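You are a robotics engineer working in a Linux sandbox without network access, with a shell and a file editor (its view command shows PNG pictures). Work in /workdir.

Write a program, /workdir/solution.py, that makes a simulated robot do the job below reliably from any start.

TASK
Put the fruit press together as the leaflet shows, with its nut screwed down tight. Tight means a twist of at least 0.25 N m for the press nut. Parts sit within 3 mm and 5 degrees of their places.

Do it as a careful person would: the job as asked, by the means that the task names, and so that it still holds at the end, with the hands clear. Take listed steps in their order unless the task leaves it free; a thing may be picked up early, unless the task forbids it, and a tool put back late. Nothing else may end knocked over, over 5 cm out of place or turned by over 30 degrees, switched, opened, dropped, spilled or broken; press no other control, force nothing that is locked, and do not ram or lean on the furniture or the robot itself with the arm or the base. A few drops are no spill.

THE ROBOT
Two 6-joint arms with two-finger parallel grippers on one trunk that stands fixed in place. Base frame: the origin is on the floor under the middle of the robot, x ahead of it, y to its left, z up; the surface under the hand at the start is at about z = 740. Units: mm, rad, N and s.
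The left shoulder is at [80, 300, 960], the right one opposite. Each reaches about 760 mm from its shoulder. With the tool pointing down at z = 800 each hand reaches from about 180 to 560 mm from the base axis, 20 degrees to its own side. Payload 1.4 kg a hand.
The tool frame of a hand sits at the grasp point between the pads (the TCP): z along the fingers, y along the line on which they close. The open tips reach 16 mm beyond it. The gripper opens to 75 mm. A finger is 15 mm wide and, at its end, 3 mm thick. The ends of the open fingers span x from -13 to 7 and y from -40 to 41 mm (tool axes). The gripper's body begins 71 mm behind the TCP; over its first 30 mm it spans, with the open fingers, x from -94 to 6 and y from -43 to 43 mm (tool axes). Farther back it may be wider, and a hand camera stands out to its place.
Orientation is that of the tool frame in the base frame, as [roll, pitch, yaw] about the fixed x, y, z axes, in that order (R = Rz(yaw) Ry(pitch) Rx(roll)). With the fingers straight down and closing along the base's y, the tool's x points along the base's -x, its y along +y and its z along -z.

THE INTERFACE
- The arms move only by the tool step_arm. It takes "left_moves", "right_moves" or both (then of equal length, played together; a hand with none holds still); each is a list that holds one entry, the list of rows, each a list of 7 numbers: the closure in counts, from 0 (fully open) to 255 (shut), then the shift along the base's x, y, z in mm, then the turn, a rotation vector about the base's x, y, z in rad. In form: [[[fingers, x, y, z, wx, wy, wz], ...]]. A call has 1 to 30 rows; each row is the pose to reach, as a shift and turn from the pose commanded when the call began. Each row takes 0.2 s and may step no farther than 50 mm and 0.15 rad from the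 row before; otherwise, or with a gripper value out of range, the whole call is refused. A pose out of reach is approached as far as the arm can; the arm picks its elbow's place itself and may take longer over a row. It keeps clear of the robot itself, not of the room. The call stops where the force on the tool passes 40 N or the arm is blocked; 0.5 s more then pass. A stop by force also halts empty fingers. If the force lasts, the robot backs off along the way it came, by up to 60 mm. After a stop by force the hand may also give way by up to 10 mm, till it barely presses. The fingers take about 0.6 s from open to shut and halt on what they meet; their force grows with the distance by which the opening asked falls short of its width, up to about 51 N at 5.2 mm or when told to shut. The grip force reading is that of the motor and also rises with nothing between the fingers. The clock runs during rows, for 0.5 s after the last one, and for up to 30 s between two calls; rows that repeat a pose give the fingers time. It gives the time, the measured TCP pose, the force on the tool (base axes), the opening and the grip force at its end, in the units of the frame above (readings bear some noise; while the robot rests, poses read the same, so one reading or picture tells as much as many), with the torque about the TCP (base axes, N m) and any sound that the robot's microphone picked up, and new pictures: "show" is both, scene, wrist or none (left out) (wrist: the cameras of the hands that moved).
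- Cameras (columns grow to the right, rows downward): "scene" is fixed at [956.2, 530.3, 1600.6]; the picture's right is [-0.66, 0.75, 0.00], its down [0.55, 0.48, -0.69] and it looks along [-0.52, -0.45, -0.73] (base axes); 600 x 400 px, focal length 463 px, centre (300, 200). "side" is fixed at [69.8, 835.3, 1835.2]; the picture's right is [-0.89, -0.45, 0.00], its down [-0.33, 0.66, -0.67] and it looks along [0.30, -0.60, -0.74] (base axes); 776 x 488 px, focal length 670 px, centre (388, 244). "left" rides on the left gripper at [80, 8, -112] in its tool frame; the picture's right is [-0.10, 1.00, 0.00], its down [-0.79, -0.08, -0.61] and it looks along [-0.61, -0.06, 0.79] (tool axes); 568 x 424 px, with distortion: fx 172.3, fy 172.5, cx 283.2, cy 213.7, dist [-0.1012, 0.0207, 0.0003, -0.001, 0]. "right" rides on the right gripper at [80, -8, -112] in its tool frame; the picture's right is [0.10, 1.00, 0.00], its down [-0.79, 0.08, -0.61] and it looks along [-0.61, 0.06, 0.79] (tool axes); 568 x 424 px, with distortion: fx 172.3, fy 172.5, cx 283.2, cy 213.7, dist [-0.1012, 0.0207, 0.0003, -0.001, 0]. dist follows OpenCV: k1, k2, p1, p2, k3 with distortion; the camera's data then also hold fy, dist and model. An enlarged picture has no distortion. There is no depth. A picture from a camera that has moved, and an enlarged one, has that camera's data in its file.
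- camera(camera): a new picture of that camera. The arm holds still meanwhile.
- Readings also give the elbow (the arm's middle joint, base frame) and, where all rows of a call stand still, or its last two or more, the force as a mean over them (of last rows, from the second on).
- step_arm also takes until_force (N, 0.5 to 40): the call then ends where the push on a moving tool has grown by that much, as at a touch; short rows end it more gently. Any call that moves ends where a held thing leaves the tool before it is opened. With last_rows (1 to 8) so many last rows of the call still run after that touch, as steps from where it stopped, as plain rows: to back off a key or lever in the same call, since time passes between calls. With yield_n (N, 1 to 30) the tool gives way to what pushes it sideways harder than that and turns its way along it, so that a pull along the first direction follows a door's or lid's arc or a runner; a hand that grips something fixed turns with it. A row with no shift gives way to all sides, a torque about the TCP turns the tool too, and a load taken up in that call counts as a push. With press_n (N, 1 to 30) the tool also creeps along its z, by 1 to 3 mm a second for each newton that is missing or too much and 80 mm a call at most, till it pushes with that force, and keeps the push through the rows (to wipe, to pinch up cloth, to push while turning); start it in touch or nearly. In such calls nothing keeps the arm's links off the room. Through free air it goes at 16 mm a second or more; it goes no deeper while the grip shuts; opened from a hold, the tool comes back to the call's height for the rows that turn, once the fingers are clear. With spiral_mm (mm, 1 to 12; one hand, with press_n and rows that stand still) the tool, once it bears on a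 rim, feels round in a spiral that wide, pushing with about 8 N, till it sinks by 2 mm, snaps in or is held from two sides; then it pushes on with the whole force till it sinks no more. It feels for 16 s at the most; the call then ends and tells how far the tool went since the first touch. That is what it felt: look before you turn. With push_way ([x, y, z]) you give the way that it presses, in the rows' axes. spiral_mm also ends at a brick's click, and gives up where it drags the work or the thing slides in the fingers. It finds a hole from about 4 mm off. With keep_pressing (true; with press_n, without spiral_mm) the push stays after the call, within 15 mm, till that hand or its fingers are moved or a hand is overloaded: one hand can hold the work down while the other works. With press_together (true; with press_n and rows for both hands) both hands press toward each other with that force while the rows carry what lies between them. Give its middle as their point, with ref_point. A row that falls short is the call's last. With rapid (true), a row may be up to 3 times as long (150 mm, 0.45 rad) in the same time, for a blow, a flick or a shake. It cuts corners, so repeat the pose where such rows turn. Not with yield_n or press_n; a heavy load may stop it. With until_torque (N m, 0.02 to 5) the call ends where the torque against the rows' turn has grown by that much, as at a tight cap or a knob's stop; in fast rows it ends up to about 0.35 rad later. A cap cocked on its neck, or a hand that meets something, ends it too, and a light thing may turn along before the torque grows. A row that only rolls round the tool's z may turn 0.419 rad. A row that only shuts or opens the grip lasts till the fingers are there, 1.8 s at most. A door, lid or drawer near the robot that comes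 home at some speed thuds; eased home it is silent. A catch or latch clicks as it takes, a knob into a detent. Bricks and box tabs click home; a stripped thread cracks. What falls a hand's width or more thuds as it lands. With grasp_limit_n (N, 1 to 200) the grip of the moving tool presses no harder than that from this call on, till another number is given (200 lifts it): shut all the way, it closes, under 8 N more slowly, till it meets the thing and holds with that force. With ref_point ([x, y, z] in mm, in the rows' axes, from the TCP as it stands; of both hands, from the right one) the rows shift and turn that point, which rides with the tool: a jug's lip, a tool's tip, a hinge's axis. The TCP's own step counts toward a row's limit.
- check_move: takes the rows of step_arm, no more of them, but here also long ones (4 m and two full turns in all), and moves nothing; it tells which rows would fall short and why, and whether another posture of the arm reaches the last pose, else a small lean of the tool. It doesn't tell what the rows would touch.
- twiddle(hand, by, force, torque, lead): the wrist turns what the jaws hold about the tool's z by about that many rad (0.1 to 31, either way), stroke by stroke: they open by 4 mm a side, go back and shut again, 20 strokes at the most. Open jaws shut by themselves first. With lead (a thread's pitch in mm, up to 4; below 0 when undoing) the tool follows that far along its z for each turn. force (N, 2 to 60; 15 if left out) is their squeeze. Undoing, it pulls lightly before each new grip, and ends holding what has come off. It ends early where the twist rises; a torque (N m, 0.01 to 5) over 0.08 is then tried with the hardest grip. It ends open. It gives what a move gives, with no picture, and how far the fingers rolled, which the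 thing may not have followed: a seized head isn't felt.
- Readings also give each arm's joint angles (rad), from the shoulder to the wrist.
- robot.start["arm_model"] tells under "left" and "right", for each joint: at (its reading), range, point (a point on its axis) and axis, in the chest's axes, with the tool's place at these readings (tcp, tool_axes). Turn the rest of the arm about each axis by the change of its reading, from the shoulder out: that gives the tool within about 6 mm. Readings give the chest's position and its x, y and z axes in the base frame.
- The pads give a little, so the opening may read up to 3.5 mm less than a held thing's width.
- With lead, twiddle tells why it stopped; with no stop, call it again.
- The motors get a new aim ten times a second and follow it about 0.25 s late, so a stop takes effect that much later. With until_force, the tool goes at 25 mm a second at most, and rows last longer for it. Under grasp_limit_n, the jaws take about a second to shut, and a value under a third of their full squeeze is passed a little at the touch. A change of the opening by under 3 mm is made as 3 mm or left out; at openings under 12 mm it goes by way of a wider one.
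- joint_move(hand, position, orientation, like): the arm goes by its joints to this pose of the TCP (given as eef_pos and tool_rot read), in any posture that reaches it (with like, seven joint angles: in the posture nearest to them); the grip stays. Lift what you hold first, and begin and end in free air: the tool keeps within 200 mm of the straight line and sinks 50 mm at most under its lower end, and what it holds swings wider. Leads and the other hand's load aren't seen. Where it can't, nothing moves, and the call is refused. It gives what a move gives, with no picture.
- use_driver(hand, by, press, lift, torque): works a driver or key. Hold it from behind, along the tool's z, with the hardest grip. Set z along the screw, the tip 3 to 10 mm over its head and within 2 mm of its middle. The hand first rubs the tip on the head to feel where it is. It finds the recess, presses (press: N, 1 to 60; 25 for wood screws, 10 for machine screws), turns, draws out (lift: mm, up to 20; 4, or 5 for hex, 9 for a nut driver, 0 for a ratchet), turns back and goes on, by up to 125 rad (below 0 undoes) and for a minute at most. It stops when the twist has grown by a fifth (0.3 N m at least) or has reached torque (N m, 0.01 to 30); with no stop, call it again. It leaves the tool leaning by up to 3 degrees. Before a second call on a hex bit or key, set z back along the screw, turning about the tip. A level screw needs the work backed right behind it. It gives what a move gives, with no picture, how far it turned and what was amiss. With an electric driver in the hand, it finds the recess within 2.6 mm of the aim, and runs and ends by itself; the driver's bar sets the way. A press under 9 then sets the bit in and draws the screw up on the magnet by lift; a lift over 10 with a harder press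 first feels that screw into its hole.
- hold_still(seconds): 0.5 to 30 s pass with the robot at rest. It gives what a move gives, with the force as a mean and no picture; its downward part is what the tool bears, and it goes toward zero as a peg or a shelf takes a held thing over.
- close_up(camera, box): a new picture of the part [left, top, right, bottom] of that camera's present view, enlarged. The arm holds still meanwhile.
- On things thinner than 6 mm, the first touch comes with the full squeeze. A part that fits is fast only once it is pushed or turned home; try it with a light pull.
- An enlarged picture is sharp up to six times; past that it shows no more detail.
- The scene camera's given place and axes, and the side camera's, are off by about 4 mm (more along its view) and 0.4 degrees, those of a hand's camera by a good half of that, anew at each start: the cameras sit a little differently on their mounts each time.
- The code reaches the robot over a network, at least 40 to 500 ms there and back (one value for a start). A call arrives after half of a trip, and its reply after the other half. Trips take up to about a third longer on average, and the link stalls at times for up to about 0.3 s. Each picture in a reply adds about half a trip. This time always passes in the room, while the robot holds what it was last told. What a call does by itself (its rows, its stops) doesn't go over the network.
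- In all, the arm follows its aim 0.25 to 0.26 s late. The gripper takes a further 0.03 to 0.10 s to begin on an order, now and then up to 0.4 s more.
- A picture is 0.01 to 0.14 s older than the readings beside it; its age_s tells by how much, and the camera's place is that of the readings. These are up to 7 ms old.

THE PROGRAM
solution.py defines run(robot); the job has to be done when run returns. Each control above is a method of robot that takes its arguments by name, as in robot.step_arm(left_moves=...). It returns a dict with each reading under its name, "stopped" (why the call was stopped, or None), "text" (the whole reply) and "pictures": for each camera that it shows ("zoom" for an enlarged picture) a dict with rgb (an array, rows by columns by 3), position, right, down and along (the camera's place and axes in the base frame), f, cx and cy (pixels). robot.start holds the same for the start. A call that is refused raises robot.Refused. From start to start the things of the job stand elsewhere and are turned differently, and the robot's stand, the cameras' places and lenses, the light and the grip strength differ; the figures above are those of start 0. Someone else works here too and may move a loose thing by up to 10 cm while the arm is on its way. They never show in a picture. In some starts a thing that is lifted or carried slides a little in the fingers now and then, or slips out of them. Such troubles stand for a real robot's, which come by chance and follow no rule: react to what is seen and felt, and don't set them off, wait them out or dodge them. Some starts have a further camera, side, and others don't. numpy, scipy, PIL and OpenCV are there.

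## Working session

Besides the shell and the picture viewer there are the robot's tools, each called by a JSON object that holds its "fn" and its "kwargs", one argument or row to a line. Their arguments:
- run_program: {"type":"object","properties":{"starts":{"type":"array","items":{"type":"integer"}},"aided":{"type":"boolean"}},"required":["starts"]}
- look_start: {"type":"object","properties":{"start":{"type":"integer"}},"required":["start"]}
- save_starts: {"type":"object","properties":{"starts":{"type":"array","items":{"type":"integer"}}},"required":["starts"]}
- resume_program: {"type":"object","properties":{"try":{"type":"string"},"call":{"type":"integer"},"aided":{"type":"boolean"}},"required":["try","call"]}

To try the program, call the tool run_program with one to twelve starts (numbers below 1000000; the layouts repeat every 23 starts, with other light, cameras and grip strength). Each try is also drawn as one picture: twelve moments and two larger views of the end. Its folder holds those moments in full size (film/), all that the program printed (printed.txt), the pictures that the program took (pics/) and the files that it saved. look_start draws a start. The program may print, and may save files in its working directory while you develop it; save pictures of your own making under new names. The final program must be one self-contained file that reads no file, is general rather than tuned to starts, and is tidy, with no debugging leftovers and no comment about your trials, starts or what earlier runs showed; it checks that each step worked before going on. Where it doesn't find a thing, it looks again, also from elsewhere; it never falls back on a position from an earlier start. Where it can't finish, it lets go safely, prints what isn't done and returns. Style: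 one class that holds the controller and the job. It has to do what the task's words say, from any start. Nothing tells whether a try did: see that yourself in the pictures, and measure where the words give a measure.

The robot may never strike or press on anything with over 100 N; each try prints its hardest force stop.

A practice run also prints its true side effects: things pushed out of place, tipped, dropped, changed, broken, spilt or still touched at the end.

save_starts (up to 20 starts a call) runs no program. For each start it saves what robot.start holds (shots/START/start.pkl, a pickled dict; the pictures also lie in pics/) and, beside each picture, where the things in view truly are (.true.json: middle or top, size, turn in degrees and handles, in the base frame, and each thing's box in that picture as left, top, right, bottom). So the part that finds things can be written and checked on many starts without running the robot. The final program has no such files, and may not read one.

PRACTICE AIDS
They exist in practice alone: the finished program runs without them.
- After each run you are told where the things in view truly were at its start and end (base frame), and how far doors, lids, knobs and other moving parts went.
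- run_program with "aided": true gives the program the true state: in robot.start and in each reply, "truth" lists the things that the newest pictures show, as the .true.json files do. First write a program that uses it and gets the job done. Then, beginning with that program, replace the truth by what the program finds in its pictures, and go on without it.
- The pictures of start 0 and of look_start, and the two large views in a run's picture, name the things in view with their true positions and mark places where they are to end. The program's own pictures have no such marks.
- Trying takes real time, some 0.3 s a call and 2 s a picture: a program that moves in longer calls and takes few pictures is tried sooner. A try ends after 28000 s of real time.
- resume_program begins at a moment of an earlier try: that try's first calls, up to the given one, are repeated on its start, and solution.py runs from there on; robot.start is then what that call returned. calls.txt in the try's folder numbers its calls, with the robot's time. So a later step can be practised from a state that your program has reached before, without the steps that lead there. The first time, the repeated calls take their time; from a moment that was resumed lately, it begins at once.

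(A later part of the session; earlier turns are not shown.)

{"fn": "run_program", "kwargs": {
  "starts": [2,3,5,8,6,13],
  "aided": true
}}

```text
start 2: the program ran to its end; ended at 638 s after 346 calls; force stops 0; side effects: pr stave7 is still touched; picture: runs/019_start2/film.png
truly, at the start (base frame, mm): oak stave middle [538.0, 317.0, 798.0], turned -93.0 degrees; oak stave middle [536.0, 275.0, 798.0], turned -93.0 degrees; oak stave middle [534.0, 233.0, 798.0], turned -93.0 degrees; oak stave middle [531.0, 191.0, 798.0], turned -93.0 degrees; oak stave middle [529.0, 149.0, 798.0], turned -93.0 degrees; oak stave middle [548.0, -187.0, 798.0], turned -89.0 degrees; oak stave middle [549.0, -229.0, 798.0], turned -89.0 degrees; oak stave middle [550.0, -271.0, 798.0], turned -89.0 degrees; oak stave middle [550.0, -313.0, 798.0], turned -89.0 degrees; oak stave middle [551.0, -355.0, 798.0], turned -89.0 degrees; steel hoop middle [675.0, 291.0, 751.0], turned -92.0 degrees; half plate middle [451.0, -121.0, 761.0], turned -63.0 degrees; press block middle [749.0, -194.0, 773.0], turned -101.0 degrees; half plate middle [458.0, -288.0, 761.0], turned -108.0 degrees; press block middle [652.0, -320.0, 773.0], turned -112.0 degrees; thrust collar middle [457.0, 53.0, 748.0], turned -85.0 degrees
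truly, at the end (base frame, mm): oak stave middle [538.0, 317.0, 798.0], turned -93.0 degrees; oak stave middle [536.0, 275.0, 798.0], turned -93.0 degrees; oak stave middle [534.0, 233.0, 798.0], turned -93.0 degrees; oak stave middle [610.0, 54.0, 835.0], turned -126.0 degrees; oak stave middle [634.0, 21.0, 835.0], turned -162.0 degrees; oak stave middle [548.0, -187.0, 798.0], turned -89.0 degrees; oak stave middle [549.0, -229.0, 798.0], turned -89.0 degrees; oak stave middle [578.0, -66.0, 857.0], turned -89.0 degrees; oak stave middle [611.0, -54.0, 835.0], turned -54.0 degrees; oak stave middle [634.0, -20.0, 835.0], turned -18.0 degrees; steel hoop middle [675.0, 291.0, 751.0], turned -92.0 degrees; half plate middle [600.0, -1.0, 806.0], turned -90.0 degrees; press block middle [571.0, 25.0, 840.0], turned -90.0 degrees; half plate middle [540.0, 0.0, 806.0], turned 90.0 degrees; press block middle [571.0, -26.0, 840.0], turned -90.0 degrees; thrust collar middle [457.0, 53.0, 748.0], turned -85.0 degrees
the stave does not sit right; trying again
the right hand does not get to its aim; trying again

    self.servo(hand, tool_at(plan.shifts[-1]), arm.hold[:3, 3], 1.0)
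    ~~~~~~~~~~^^^^^^^^^^^^^^^^^^^^^^^^^^^^^^^^^^^^^^^^^^^^^^^^^^^^^^
  File "solution.py", line 912, in servo
    raise RuntimeError(f'the {hand} hand does not get to its aim')
RuntimeError: the right hand does not get to its aim

start 3: the program ran to its end; ended at 800 s after 381 calls; force stops 0; side effects: pr stave0 is still touched; picture: runs/019_start3/film.png
truly, at the start (base frame, mm): oak stave middle [518.0, 325.0, 798.0], turned -91.0 degrees; oak stave middle [517.0, 284.0, 798.0], turned -91.0 degrees; oak stave middle [516.0, 242.0, 798.0], turned -91.0 degrees; oak stave middle [515.0, 200.0, 798.0], turned -91.0 degrees; oak stave middle [514.0, 158.0, 798.0], turned -91.0 degrees; oak stave middle [486.0, -232.0, 798.0], turned -86.0 degrees; oak stave middle [488.0, -274.0, 798.0], turned -86.0 degrees; oak stave middle [491.0, -316.0, 798.0], turned -86.0 degrees; oak stave middle [494.0, -357.0, 798.0], turned -86.0 degrees; oak stave middle [496.0, -399.0, 798.0], turned -86.0 degrees; steel hoop middle [687.0, 285.0, 751.0], turned -85.0 degrees; half plate middle [387.0, -240.0, 761.0], turned -68.0 degrees; press block middle [590.0, -260.0, 773.0], turned -80.0 degrees; half plate middle [394.0, -419.0, 761.0], turned -72.0 degrees; press block middle [640.0, -332.0, 773.0], turned -119.0 degrees; thrust collar middle [380.0, 60.0, 748.0], turned -74.0 degrees
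truly, at the end (base frame, mm): oak stave middle [520.0, 324.0, 809.0], turned -92.0 degrees; oak stave middle [517.0, 282.0, 798.0], turned -91.0 degrees; oak stave middle [516.0, 240.0, 798.0], turned -91.0 degrees; oak stave middle [560.0, 4.0, 835.0], turned -126.0 degrees; oak stave middle [584.0, -29.0, 835.0], turned -162.0 degrees; oak stave middle [486.0, -232.0, 798.0], turned -86.0 degrees; oak stave middle [488.0, -274.0, 798.0], turned -86.0 degrees; oak stave middle [520.0, -117.0, 835.0], turned -90.0 degrees; oak stave middle [560.0, -104.0, 835.0], turned -54.0 degrees; oak stave middle [584.0, -70.0, 835.0], turned -18.0 degrees; steel hoop middle [687.0, 285.0, 751.0], turned -85.0 degrees; half plate middle [550.0, -49.0, 806.0], turned -90.0 degrees; press block middle [520.0, -23.0, 840.0], turned -90.0 degrees; half plate middle [491.0, -49.0, 806.0], turned 90.0 degrees; press block middle [521.0, -75.0, 840.0], turned -90.0 degrees; thrust collar middle [380.0, 60.0, 748.0], turned -74.0 degrees
the block does not sit right; trying again
the stave does not go into its place; trying again
t
    self.servo(hand, tool_at(plan.shifts[-1]), arm.hold[:3, 3], 1.0)
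    ~~~~~~~~~~^^^^^^^^^^^^^^^^^^^^^^^^^^^^^^^^^^^^^^^^^^^^^^^^^^^^^^
  File "solution.py", line 912, in servo
    raise RuntimeError(f'the {hand} hand does not get to its aim')
RuntimeError: the left hand does not get to its aim

start 5: the program ran to its end; ended at 218 s after 121 calls; force stops 0; side effects: none; picture: runs/019_start5/film.png
truly, at the start (base frame, mm): oak stave middle [206.0, 604.0, 798.0], turned -49.0 degrees; oak stave middle [234.0, 573.0, 798.0], turned -49.0 degrees; oak stave middle [262.0, 541.0, 798.0], turned -49.0 degrees; oak stave middle [289.0, 510.0, 798.0], turned -49.0 degrees; oak stave middle [317.0, 478.0, 798.0], turned -49.0 degrees; oak stave middle [541.0, 256.0, 798.0], turned -42.0 degrees; oak stave middle [573.0, 228.0, 798.0], turned -42.0 degrees; oak stave middle [604.0, 200.0, 798.0], turned -42.0 degrees; oak stave middle [635.0, 172.0, 798.0], turned -42.0 degrees; oak stave middle [666.0, 144.0, 798.0], turned -42.0 degrees; steel hoop middle [379.0, 684.0, 751.0], turned -74.0 degrees; half plate middle [444.0, 190.0, 761.0], turned -15.0 degrees; press block middle [580.0, 386.0, 773.0], turned -41.0 degrees; half plate middle [639.0, 39.0, 761.0], turned -41.0 degrees; press block middle [703.0, 260.0, 773.0], turned -74.0 degrees; thrust collar middle [292.0, 318.0, 748.0], turned -73.0 degrees
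truly, at the end (base frame, mm): oak stave middle [206.0, 604.0, 798.0], turned -49.0 degrees; oak stave middle [234.0, 573.0, 798.0], turned -49.0 degrees; oak stave middle [262.0, 541.0, 798.0], turned -49.0 degrees; oak stave middle [289.0, 510.0, 798.0], turned -49.0 degrees; oak stave middle [317.0, 478.0, 798.0], turned -49.0 degrees; oak stave middle [541.0, 256.0, 798.0], turned -42.0 degrees; oak stave middle [573.0, 228.0, 798.0], turned -42.0 degrees; oak stave middle [604.0, 200.0, 798.0], turned -42.0 degrees; oak stave middle [635.0, 172.0, 798.0], turned -42.0 degrees; oak stave middle [666.0, 144.0, 798.0], turned -42.0 degrees; steel hoop middle [379.0, 684.0, 751.0], turned -74.0 degrees; half plate middle [444.0, 190.0, 761.0], turned -15.0 degrees; press block middle [580.0, 386.0, 773.0], turned -41.0 degrees; half plate middle [639.0, 39.0, 761.0], turned -41.0 degrees; press block middle [703.0, 260.0, 773.0], turned -74.0 degrees; thrust collar middle [292.0, 318.0, 748.0], turned -73.0 degrees
the left hand does not get to its aim; trying again
the left hand does not get to its aim; trying again
the left hand does not get to its aim; trying again
the left hand does not get to its aim; trying again
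the left hand does not get to its aim; trying again
the left hand does not get to its aim; trying again
the left hand does not get to its aim; trying again
the left hand does not get to its aim; trying again
_step(self, number)
  File "solution.py", line 1634, in outer
    try: r = inner(self, *a, **kw)
             ~~~~~^^^^^^^^^^^^^^^^
  File "solution.py", line 1532, in do_step
    raise RuntimeError(f'the {part.name} does not stay in its place')
RuntimeError: the strainer does not stay in its place

start 8: the program ran to its end; ended at 1086 s after 722 calls; force stops 0; side effects: none; picture: runs/019_start8/film.png
truly, at the start (base frame, mm): oak stave middle [520.0, 177.0, 798.0], turned -99.0 degrees; oak stave middle [514.0, 135.0, 798.0], turned -99.0 degrees; oak stave middle [508.0, 94.0, 798.0], turned -99.0 degrees; oak stave middle [502.0, 52.0, 798.0], turned -99.0 degrees; oak stave middle [495.0, 10.0, 798.0], turned -99.0 degrees; oak stave middle [505.0, -290.0, 798.0], turned -83.0 degrees; oak stave middle [510.0, -332.0, 798.0], turned -83.0 degrees; oak stave middle [516.0, -373.0, 798.0], turned -83.0 degrees; oak stave middle [521.0, -415.0, 798.0], turned -83.0 degrees; oak stave middle [527.0, -456.0, 798.0], turned -83.0 degrees; steel hoop middle [741.0, 164.0, 751.0], turned -110.0 degrees; half plate middle [411.0, -334.0, 761.0], turned -84.0 degrees; press block middle [632.0, -319.0, 773.0], turned -117.0 degrees; half plate middle [421.0, -480.0, 761.0], turned -83.0 degrees; press block middle [663.0, -404.0, 773.0], turned -101.0 degrees; thrust collar middle [379.0, -97.0, 748.0], turned -98.0 degrees
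truly, at the end (base frame, mm): oak stave middle [456.0, -170.0, 835.0], turned 18.0 degrees; oak stave middle [456.0, -129.0, 835.0], turned -18.0 degrees; oak stave middle [481.0, -204.0, 835.0], turned -126.0 degrees; oak stave middle [583.0, -170.0, 835.0], turned -18.0 degrees; oak stave middle [583.0, -130.0, 835.0], turned -162.0 degrees; oak stave middle [481.0, -95.0, 835.0], turned -54.0 degrees; oak stave middle [520.0, -83.0, 835.0], turned -90.0 degrees; oak stave middle [520.0, -217.0, 835.0], turned -90.0 degrees; oak stave middle [558.0, -203.0, 835.0], turned -54.0 degrees; oak stave middle [560.0, -96.0, 835.0], turned -126.0 degrees; steel hoop middle [518.0, -149.0, 877.0], turned -112.0 degrees; half plate middle [551.0, -150.0, 806.0], turned -90.0 degrees; press block middle [521.0, -125.0, 840.0], turned -90.0 degrees; half plate middle [491.0, -150.0, 806.0], turned 90.0 degrees; press block middle [520.0, -176.0, 840.0], turned -90.0 degrees; thrust collar middle [519.0, -149.0, 881.0], turned -86.0 degrees
the stave does not sit right; trying again
the right hand does not get to its aim; trying again
the stave does not sit right; trying again
the stave does not sit right; trying again
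the stave does not sit right; trying again
the hoop slipped out of the fingers; trying again

start 6: the program ran to its end; ended at 305 s after 176 calls; force stops 0; side effects: none; picture: runs/019_start6/film.png
truly, at the start (base frame, mm): oak stave middle [530.0, 333.0, 798.0], turned -80.0 degrees; oak stave middle [537.0, 292.0, 798.0], turned -80.0 degrees; oak stave middle [545.0, 250.0, 798.0], turned -80.0 degrees; oak stave middle [552.0, 209.0, 798.0], turned -80.0 degrees; oak stave middle [560.0, 168.0, 798.0], turned -80.0 degrees; oak stave middle [532.0, -274.0, 798.0], turned -88.0 degrees; oak stave middle [533.0, -316.0, 798.0], turned -88.0 degrees; oak stave middle [534.0, -358.0, 798.0], turned -88.0 degrees; oak stave middle [536.0, -400.0, 798.0], turned -88.0 degrees; oak stave middle [537.0, -442.0, 798.0], turned -88.0 degrees; steel hoop middle [759.0, 242.0, 751.0], turned -102.0 degrees; half plate middle [433.0, -249.0, 761.0], turned -98.0 degrees; press block middle [694.0, -257.0, 773.0], turned -84.0 degrees; half plate middle [428.0, -384.0, 761.0], turned -86.0 degrees; press block middle [696.0, -350.0, 773.0], turned -85.0 degrees; thrust collar middle [443.0, 75.0, 748.0], turned -101.0 degrees
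truly, at the end (base frame, mm): oak stave middle [530.0, 333.0, 798.0], turned -80.0 degrees; oak stave middle [537.0, 292.0, 798.0], turned -80.0 degrees; oak stave middle [545.0, 250.0, 798.0], turned -80.0 degrees; oak stave middle [552.0, 209.0, 798.0], turned -80.0 degrees; oak stave middle [560.0, 168.0, 798.0], turned -80.0 degrees; oak stave middle [532.0, -274.0, 798.0], turned -88.0 degrees; oak stave middle [533.0, -316.0, 798.0], turned -88.0 degrees; oak stave middle [534.0, -358.0, 798.0], turned -88.0 degrees; oak stave middle [738.0, -117.0, 745.0], turned 29.0 degrees; oak stave middle [537.0, -442.0, 798.0], turned -88.0 degrees; steel hoop middle [759.0, 242.0, 751.0], turned -102.0 degrees; half plate middle [601.0, -49.0, 806.0], turned -89.0 degrees; press block middle [571.0, -24.0, 840.0], turned -90.0 degrees; half plate middle [541.0, -51.0, 806.0], turned 90.0 degrees; press block middle [570.0, -75.0, 840.0], turned -90.0 degrees; thrust collar middle [443.0, 75.0, 748.0], turned -101.0 degrees
the stave slipped out of the fingers; trying again
517, in do_step
    self.hunt(thing)
    ~~~~~~~~~^^^^^^^
  File "solution.py", line 1634, in outer
    try: r = inner(self, *a, **kw)
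             ~~~~~^^^^^^^^^^^^^^^^
  File "solution.py", line 1202, in hunt
    raise RuntimeError(f'the {thing.part.name} is lost')
RuntimeError: the stave is lost

start 13: the program ran to its end; ended at 736 s after 447 calls; force stops 0; side effects: pr stave5 on the floor; pr hoop is still touched; picture: runs/019_start13/film.png
truly, at the start (base frame, mm): oak stave middle [522.0, 278.0, 798.0], turned -93.0 degrees; oak stave middle [520.0, 236.0, 798.0], turned -93.0 degrees; oak stave middle [517.0, 194.0, 798.0], turned -93.0 degrees; oak stave middle [515.0, 152.0, 798.0], turned -93.0 degrees; oak stave middle [512.0, 110.0, 798.0], turned -93.0 degrees; oak stave middle [502.0, -236.0, 798.0], turned -93.0 degrees; oak stave middle [500.0, -278.0, 798.0], turned -93.0 degrees; oak stave middle [497.0, -320.0, 798.0], turned -93.0 degrees; oak stave middle [495.0, -361.0, 798.0], turned -93.0 degrees; oak stave middle [493.0, -403.0, 798.0], turned -93.0 degrees; steel hoop middle [738.0, 265.0, 751.0], turned -64.0 degrees; half plate middle [395.0, -190.0, 761.0], turned -69.0 degrees; press block middle [627.0, -209.0, 773.0], turned -127.0 degrees; half plate middle [403.0, -336.0, 761.0], turned -74.0 degrees; press block middle [607.0, -283.0, 773.0], turned -91.0 degrees; thrust collar middle [373.0, 1.0, 748.0], turned -83.0 degrees
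truly, at the end (base frame, mm): oak stave middle [520.0, 17.0, 835.0], turned -90.0 degrees; oak stave middle [456.0, -71.0, 835.0], turned -161.0 degrees; oak stave middle [584.0, -29.0, 835.0], turned -162.0 degrees; oak stave middle [481.0, 5.0, 835.0], turned -54.0 degrees; oak stave middle [559.0, 4.0, 835.0], turned -126.0 degrees; oak stave middle [-167.0, 758.0, 5.0], turned -143.0 degrees; oak stave middle [480.0, -104.0, 835.0], turned -126.0 degrees; oak stave middle [520.0, -117.0, 835.0], turned -90.0 degrees; oak stave middle [559.0, -105.0, 835.0], turned -54.0 degrees; oak stave middle [584.0, -71.0, 835.0], turned -18.0 degrees; steel hoop middle [494.0, -30.0, 903.0], turned -22.0 degrees; half plate middle [551.0, -49.0, 806.0], turned -90.0 degrees; press block middle [521.0, -24.0, 840.0], turned -90.0 degrees; half plate middle [490.0, -50.0, 806.0], turned 90.0 degrees; press block middle [521.0, -75.0, 840.0], turned -90.0 degrees; thrust collar middle [373.0, 1.0, 748.0], turned -83.0 degrees
the hoop does not sit right; trying again
the left hand does not get to its aim; trying again
and, tool_at(plan.shifts[-1] + 4 * UP), arm.hold[:3, 3], 2.5)
    ~~~~~~~~~~^^^^^^^^^^^^^^^^^^^^^^^^^^^^^^^^^^^^^^^^^^^^^^^^^^^^^^^^^^^^^^^
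  File "solution.py", line 912, in servo
    raise RuntimeError(f'the {hand} hand does not get to its aim')
RuntimeError: the left hand does not get to its aim
```

```bash
cd /workdir; wc -l src/*.py; ls dev; ls runs | tail -12
```

```text
  208 src/a_geo.py
  157 src/b_solid.py
  217 src/c_parts.py
  197 src/d_vision.py
  380 src/e_job.py
  384 src/f_job.py
 1543 total
ba.py
build.sh
calib.py
dims.py
e1.py
e2.py
e3.py
e4.py
exp_base.py
fake.py
fit0.py
grid.py
kin.py
lg.sh
load.py
load2.py
mont.py
off.py
plot.py
res.sh
shapes0.py
sub.py
t1.py
t2.py
t3.py
t4.py
t5.py
t6.py
t7.py
tools.py
u1.py
u2.py
u3.py
u4.py
u5.py
u6.py
u7.py
u8.py
u9.py
v1.py
v2.py
v3.py
v4.py
v5.py
vis.py
w1.py
w2.py
w3.py
w4.py
w5.py
w6.py
wrap.py
x0.py
x1.py
x2.py
x3.py
x4.py
y1.py
y2.py
y3.py
013_start12
014_start12
015_start12
016_start12
017_start12
018_start12
019_start13
019_start2
019_start3
019_start5
019_start6
019_start8
```

```bash
cd /workdir; cat src/a_geo.py src/b_solid.py
```

```text
"""Assembles the fruit press as its leaflet shows and screws its nut down tight.

Every part is found by fitting its model to the edges in the pictures. The bolted base is the landmark against which
the arms and cameras are calibrated. Lengths are in mm, angles in rad, poses are 4 x 4 matrices in the base frame.
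"""
from functools import cache
from itertools import product
from types import SimpleNamespace

import cv2
import numpy as np
from scipy.optimize import linear_sum_assignment
from scipy.spatial.transform import Rotation

BENCH_Z = 740.0
UP = np.array([0.0, 0.0, 1.0])


# ---------------------------------------------------------------------------------------------------- geometry

def unit(v):
    v = np.asarray(v, float)
    return v / np.maximum(np.linalg.norm(v, axis=-1, keepdims=True), 1e-12)


def rot(v):
    angle = np.linalg.norm(v)
    x, y, z = np.divide(v, max(angle, 1e-12))
    K = np.array([[0, -z, y], [z, 0, -x], [-y, x, 0]])
    return np.eye(3) + np.sin(angle) * K + (1 - np.cos(angle)) * K @ K


def rotvec(R):
    return Rotation.from_matrix(R).as_rotvec()


def about(axis, angle):
    """Turns about the x, y or z axis (0, 1, 2); the angle may be an array."""
    R = np.zeros(np.shape(angle) + (3, 3))
    i, j = (axis + 1) % 3, (axis + 2) % 3
    R[..., axis, axis] = 1
    R[..., i, i] = R[..., j, j] = np.cos(angle)
    R[..., j, i] = np.sin(angle)
    R[..., i, j] = -R[..., j, i]
    return R


def pose(p=(0, 0, 0), R=np.eye(3)):
    T = np.zeros(np.broadcast_shapes(np.shape(p)[:-1], np.shape(R)[:-2]) + (4, 4))
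    T[..., :3, :3], T[..., :3, 3], T[..., 3, 3] = R, p, 1
    return T


def standing(x=0.0, y=0.0, z=0.0, yaw=0.0):
    return pose([x, y, z], about(2, yaw))


def inv(T):
    return pose(-T[:3, :3].T @ T[:3, 3], T[:3, :3].T)


def apply(T, points):
    return np.asarray(points, float) @ T[:3, :3].T + T[:3, 3]


def shifted(T, shift):
    return pose(shift) @ T


def twist(T, x):
    """T shifted by x[:3] and turned by x[3:] about its own origin, in base axes."""
    return pose(T[:3, 3] + x[:3], rot(x[3:]) @ T[:3, :3])


def offset(T, origin):
    """The twist that takes origin to T."""
    return np.r_[T[:3, 3] - origin[:3, 3], rotvec(T[:3, :3] @ origin[:3, :3].T)]


def between(start, end, mm, rad):
    """Poses on the straight way from start (left out) to end, in steps of at most that size."""
    way = offset(end, start)
    count = int(max(np.linalg.norm(way[:3]) / mm, np.linalg.norm(way[3:]) / rad)) + 1
    return [twist(start, way * (k + 1) / count) for k in range(count)]


def yaw_of(T):
    return np.arctan2(T[1, 0], T[0, 0])


def tilt_of(T):
    return np.arccos(np.clip(T[2, 2], -1, 1))


def doubt(shift, rise, tilt, turn):
    """Covariance of a pose from its spreads in the plane, in height, in tilt and about the vertical."""
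    return np.diag(np.square([shift, shift, rise, tilt, tilt, turn]))


# -------------------------------------------------------------------------------------------------------- arms

SIDE = {'left': 1.0, 'right': -1.0}
SHOULDER = {hand: np.array([60, 300 * side, 960]) for hand, side in SIDE.items()}
UPPER_ARM, FOREARM, WRIST = 264.0, 252.23, 74.0
TCP_FROM_WRIST = np.array([44.0, 0.0, 166.3])
DOWNWARD = np.diag([-1.0, 1.0, -1.0])
JOINT_LOW = np.array([-2.5, -1.536, 0.5, -1.536, -1.536, -2.059])
JOINT_HIGH = np.array([2.5, 2.059, 3.054, 1.536, 1.536, 2.059])
GRAVITY = np.array([0, 0, -9.81])
STIFFNESS = np.array([80.0, 80.0, 80.0, 10.0, 10.0, 10.0])  # N m / rad
LAG = np.radians([0.43, 0.85, 0.28, 0.25, 0.37, 0.38])  # how far each joint trails its aim, by friction and play
LAG_ONSET = np.radians([0.07, 0.05, 0.25, 0.25, 0.13, 0.15])  # the travel over which half of that builds up
LEVERS = np.array([500.0, 500.0, 400.0, 250.0, 250.0, 250.0])  # mm of way that a rad of each joint counts for


# What parts the true tool from the read one: the joints' offsets, their sag under weight, their play, the links'
# lengths, the shoulder's place, the camera's seat, and a rest that holds only near the place where it was seen.
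OFFSETS, SAG, PLAY, STRETCH, MOUNT, SEAT, REST = map(slice, (0, 6, 10, 13, 15, 18, 24), (6, 10, 13, 15, 18, 24, 30))
IDEAL = np.zeros(30)
ARM_TYPICAL = np.r_[np.zeros(6), np.radians([0.04, 0.03, 0.25, 0.9]), np.radians([0.2, 0.05, 0.04]), np.zeros(17)]
ARM_SPREAD = np.r_[np.radians([0.7, 0.8, 0.8, 2.5, 2.5, 3.5]), np.radians([0.04, 0.06, 0.1, 0.3]),
                   np.radians([0.05, 0.04, 0.03]), [1.5, 1.5], [6.0, 4.0, 3.0], [2.0, 2.0, 4.0], np.radians([0.25] * 3),
                   np.radians([0.05, 0.05, 0.07, 0.1, 0.1, 0.1])]

# All that is learnt from the landmark: its own pose, the scene camera's error and each arm's errors.
PRESS, SCENE, ARM = slice(0, 3), slice(3, 9), {'left': slice(9, 39), 'right': slice(39, 69)}


def chain(hand, q, errors=IDEAL):
    """Tool pose, a point on each joint's axis, and the axes; q may hold many postures."""
    q = np.moveaxis(q, -1, 0)
    turn = about(2, q[0])
    out, across = turn[..., 0], turn[..., 1]
    upper, fore = [UPPER_ARM, FOREARM] + errors[STRETCH]

    def link(length, rise):
        return length * (np.cos(rise)[..., None] * out + np.sin(rise)[..., None] * UP)

    lean = np.pi - q[1] - q[2] - q[3]
    shoulder = SHOULDER[hand] + errors[MOUNT] + 20 * out
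    elbow = shoulder + link(upper, np.pi / 2 - q[1])
    hinge = elbow + link(fore, 1.811 - q[1] - q[2])
    wrist = hinge + link(WRIST, lean - np.pi / 2)
    leaned = turn @ about(1, -lean)
    R = leaned @ about(0, q[4]) @ about(2, q[5]) @ DOWNWARD
    points = np.stack([shoulder - 20 * out, shoulder, elbow, hinge, wrist, wrist], -2)
    axes = np.stack([turn[..., 2], across, across, across, leaned[..., 0], -R[..., 2]], -2)
    return pose(wrist + R @ TCP_FROM_WRIST, R), points, axes


def forward(hand, q, errors=IDEAL):
    return chain(hand, q, errors)[0]


def inverse(hand, T, errors=IDEAL):
    """Joint angles for tool poses; a pose out of reach gives a stretched arm."""
    R = T[..., :3, :3]
    upper, fore = [UPPER_ARM, FOREARM] + errors[STRETCH]
    wrist = T[..., :3, 3] - R @ TCP_FROM_WRIST - SHOULDER[hand] - errors[MOUNT]
    turn = np.arctan2(wrist[..., 1], wrist[..., 0])
    M = about(2, -turn) @ R @ DOWNWARD
    lean = np.arctan2(-M[..., 0, 2], M[..., 2, 2])
    x = np.hypot(wrist[..., 0], wrist[..., 1]) - 20 - WRIST * np.sin(lean)
    z = wrist[..., 2] + WRIST * np.cos(lean)
    bend = np.arccos(np.clip((x * x + z * z - upper ** 2 - fore ** 2) / (2 * upper * fore), -1, 1))
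    rise = np.arctan2(z, x) + np.arctan2(fore * np.sin(bend), upper + fore * np.cos(bend))
    q1, q2 = np.pi / 2 - rise, 1.811 - np.pi / 2 + bend
    return np.stack([turn, q1, q2, np.pi - q1 - q2 - lean, np.arcsin(np.clip(-M[..., 1, 2], -1, 1)),
                     np.arctan2(M[..., 1, 0], M[..., 1, 1])], -1)


def within_range(q):
    """The posture within the joints' ranges; an arm stretched too far is drawn back along its line."""
    return (q + max(JOINT_LOW[2] - q[2], 0) * np.array([0, -0.5, 1, -0.5, 0, 0])).clip(JOINT_LOW, JOINT_HIGH)


def bearing_of(hand, point):
    return np.arctan2(*(point - SHOULDER[hand])[1::-1])


def room(q):
    """How far a posture stays within the joints' ranges."""
    return np.minimum(q - JOINT_LOW, JOINT_HIGH - q).min(-1)


def joint_torques(hand, q, point, force):
    """Torques (N m) that a force at a point on the tool puts on the joints."""
    _, points, axes = chain(hand, q)
    return (np.cross(point - points, force) * axes).sum(1) / 1000


def weight_torques(hand, q, load):
    """Torques of the arm's own weight and of a load (kg) in its fingers."""
    T, points, axes = chain(hand, q)
    centres = [points[1:3].mean(0), points[2:4].mean(0), points[3:5].mean(0), points[4],
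               apply(T, [-44, 0, -100]), T[:3, 3]]
    masses = np.array([1.47, 0.98, 0.47, 0.4, 0.75, load])
    carried = np.array([1, 2, 3, 4, 5, 5])[:, None] >= np.arange(6)
    moments = (np.cross(np.array(centres)[:, None] - points, GRAVITY) * axes).sum(-1) / 1000
    return masses @ (moments * carried)


def true_joints(hand, q, aim, load, errors):
    """The true joint angles at those readings."""
    angles = q + errors[OFFSETS] + errors[REST]
    angles[1:5] += errors[SAG] * weight_torques(hand, q, load)[1:5]
    angles[[0, 4, 5]] -= errors[PLAY] * np.tanh((aim - q)[[0, 4, 5]] / 0.003)
    return angles


# ------------------------------------------------------------------------------------------------------ shapes

# How each material's upper face looks against the bench: log brightness, log red/green, log green/blue.
BENCH, RED, OAK, BEECH, PINE, STEEL, IRON, RUBBER = range(8)
LOOKS = np.array([[0, 0, 0], [-0.45, 1.3, 0.1], [0.1, 0.42, 0.33], [0.35, 0.38, 0.5], [0.4, 0.2, 0.5],
                  [0.6, 0, 0.05], [-0.6, 0, 0], [-0.6, 0, 0]])
CHANNELS = np.array([[0.3, 0.6, 0.1], [1, -1, 0], [0, 1, -1]])
TRUST = np.array([1.0, 4.0, 3.0])


def new_shape(corners=(), planes=(), looks=(), marks=(), mark_looks=(), rods=()):
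    """Convex solids (corners, planes, looks), marks on their edges (place, tangent, the two faces' normals) and
    places on round sides (rods), whose outline depends on the eye."""
    return SimpleNamespace(corners=list(corners), planes=list(planes), looks=list(looks), rods=list(rods),
                           marks=np.reshape(marks, (-1, 4, 3)), mark_looks=np.array(mark_looks, int), packed=None)


def join(shapes):
    return new_shape(**{key: [item for shape in shapes for item in getattr(shape, key)]
                        for key in ('corners', 'planes', 'looks', 'marks', 'mark_looks', 'rods')})


def moved(shape, T):
    R, p = T[:3, :3], T[:3, 3]
    marks = shape.marks @ R.T
    marks[:, 0] += p
    planes = [np.column_stack([f[:, :3] @ R.T, f[:, 3] + f[:, :3] @ R.T @ p]) for f in shape.planes]
    return new_shape([apply(T, c) for c in shape.corners], planes, shape.looks, marks, shape.mark_looks,
                     [(T @ rod[0],) + rod[1:] for rod in shape.rods])


def mirrored(shape):
    return moved(shape, np.diag([1.0, -1.0, 1.0, 1.0]))


def around(shape, count):
    return join([moved(shape, standing(yaw=2 * np.pi * k / count)) for k in range(count)])


def plain(shape):
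    return new_shape(shape.corners, shape.planes, shape.looks)


def only_marks(shape, keep=slice(None)):
    return new_shape(marks=shape.marks[keep], mark_looks=shape.mark_looks[keep])


def level(xy, z):
    return np.column_stack([xy, np.full(len(xy), float(z))])


def rect(x0, x1, y0, y1, inset=0.0):
    return [(x0 + inset, y0 + inset), (x1 - inset, y0 + inset), (x1 - inset, y1 - inset), (x0 + inset, y1 - inset)]


def loft(rings, look, step=3.0):
    """A convex solid through stacked counter-clockwise polygons."""
    rings = np.array(rings, float)
    n = rings.shape[1]
    after = np.roll(rings, -1, 1)
    sides = unit(np.cross(after[:-1] - rings[1:], after[1:] - rings[:-1]))
    low, high = (unit(np.cross(r - r.mean(0), np.roll(r, -1, 0) - r.mean(0)).sum(0)) for r in (rings[0], rings[-1]))
    bands = np.concatenate([np.tile(-low, (1, n, 1)), sides, np.tile(high, (1, n, 1))])
    normals = np.vstack([-low, high, sides.reshape(-1, 3)])
    normals = normals[np.sort(np.unique(normals.round(3) + 0.0, axis=0, return_index=True)[1])]
    edges = [(rings[k, i], after[k, i], bands[k, i], bands[k + 1, i]) for k in range(len(rings)) for i in range(n)]
    edges += [(rings[k, i], rings[k + 1, i], sides[k, i - 1], sides[k, i]) for k in range(len(sides)) for i in range(n)]
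    marks = []
    for a, b, n1, n2 in edges:
        count = int(np.linalg.norm(b - a) / step + 0.4) if n1 @ n2 < 0.97 else 0
        marks += [[a + (b - a) * (j + 0.7) / (count + 0.4), unit(b - a), n1, n2] for j in range(count)]
    corners = rings.reshape(-1, 3)
    planes = np.column_stack([normals, (corners @ normals.T).max(0)])
    return new_shape([corners], [planes], [look], marks, [look] * len(marks))


def box(x0, x1, y0, y1, z0, z1, look, top=None, foot=None, step=3.0):
    """A box; top and foot are (inset, height) of the bevels there."""
    rings = [(foot[0], z0), (0, z0 + foot[1])] if foot else [(0, z0)]
    rings += [(0, z1 - top[1]), (top[0], z1)] if top else [(0, z1)]
    return loft([level(rect(x0, x1, y0, y1, inset), z) for inset, z in rings], look, step)


def lathe(profile, look, span=(0, 2 * np.pi), step=3.0):
    """A convex (radius, height) outline, counter-clockwise, turned about z."""
    profile = np.array(profile, float)
    run = np.roll(profile, -1, 0) - profile
    out = unit(np.column_stack([run[:, 1], -run[:, 0]]))
    arc = span[1] - span[0]

    def turned(rz, a):
        return np.stack(np.broadcast_arrays(rz[..., 0] * np.cos(a), rz[..., 0] * np.sin(a), rz[..., 1]), -1)

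    if profile[:, 0].min() > 0:
        cuts = np.linspace(*span, int(arc * np.sqrt(profile[:, 0].max()) / 1.7) + 2)
        solids = [[turned(profile, b), turned(profile, a)] for a, b in zip(cuts, cuts[1:])]
    else:
        solids = [[turned(p, np.linspace(0, 2 * np.pi, 16, endpoint=False)) for p in profile if p[0] > 0]]
    marks, rods = [], []
    for i, p in enumerate(profile):
        count = int(p[0] * arc / step)
        a = span[0] + arc * (np.arange(count) + 0.5) / max(count, 1)
        marks += list(np.stack([turned(p, a), turned(np.array([1.0, 0]), a + np.pi / 2),
                                turned(out[i - 1], a), turned(out[i], a)], 1))
        count = int(np.linalg.norm(run[i]) / step + 0.4) if out[i, 0] > 0.3 else 0
        rods += [(np.eye(4), p + run[i] * (j + 0.7) / (count + 0.4), out[i], look) for j in range(count)]
    return join([loft(rings, look, np.inf) for rings in solids]
                + [new_shape(marks=marks, mark_looks=[look] * len(marks), rods=rods)])


def packed(shape):
    """The solids of a shape as arrays: faces, middles and bounding radii."""
    if shape.packed is None:
        most = max(len(f) for f in shape.planes)
        faces = np.array([np.vstack([f] + [f[:1]] * (most - len(f))) for f in shape.planes])
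        middles = np.array([(c.min(0) + c.max(0)) / 2 for c in shape.corners])
        radii = np.array([np.linalg.norm(c - m, axis=1).max() for c, m in zip(shape.corners, middles)])
        shape.packed = faces, middles, radii
    return shape.packed


def cast(shape, eye, rays):
    """Distance, face normal and look of what unit rays from the eye first hit."""
    faces, middles, radii = packed(shape)
    reach, normal, look = np.full(len(rays), np.inf), np.zeros((len(rays), 3)), np.zeros(len(rays), int)
    to = middles - eye
    i, k = np.nonzero((to ** 2).sum(1) - np.maximum(rays @ to.T, 0) ** 2 < radii ** 2)
    if len(i):
        slope = np.einsum('nfc,nc->nf', faces[k, :, :3], rays[i])
        slope[np.abs(slope) < 1e-9] = 1e-9
        t = (faces[:, :, 3] - faces[:, :, :3] @ eye)[k] / slope
        enter = np.where(slope < 0, t, -np.inf)
        face, enter = enter.argmax(1), enter.max(1)
        hits = np.nonzero((enter > 0) & (enter < np.where(slope > 0, t, np.inf).min(1)))[0]
        hits = hits[np.argsort(-enter[hits])]
        reach[i[hits]], normal[i[hits]] = enter[hits], faces[k[hits], face[hits], :3]
        look[i[hits]] = np.array(shape.looks)[k[hits]]
    return reach, normal, look


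def marks_from(shape, eye):
    """The edge marks of a shape, with those on the outlines of its round sides as seen from the eye."""
    marks, looks = [shape.marks], list(shape.mark_looks)
    for T, (r, z), (nr, nz), look in shape.rods:
        e = (eye - T[:3, 3]) @ T[:3, :3]
        swing = np.arccos(np.clip((r * nr + (z - e[2]) * nz) / (nr * np.hypot(e[0], e[1]) + 1e-9), -1, 1))
        for way in (1, -1):
            a, b = np.arctan2(e[1], e[0]) + way * swing, way * 0.3
            mark = np.array([[r * np.cos(a), r * np.sin(a), z], [-nz * np.cos(a), -nz * np.sin(a), nr],
                             [nr * np.cos(a - b), nr * np.sin(a - b), nz], [nr * np.cos(a + b), nr * np.sin(a + b), nz]])
            mark = mark @ T[:3, :3].T
            mark[0] += T[:3, 3]
            marks.append(mark[None])
            looks.append(look)
    return np.concatenate(marks), np.array(looks, int)
```

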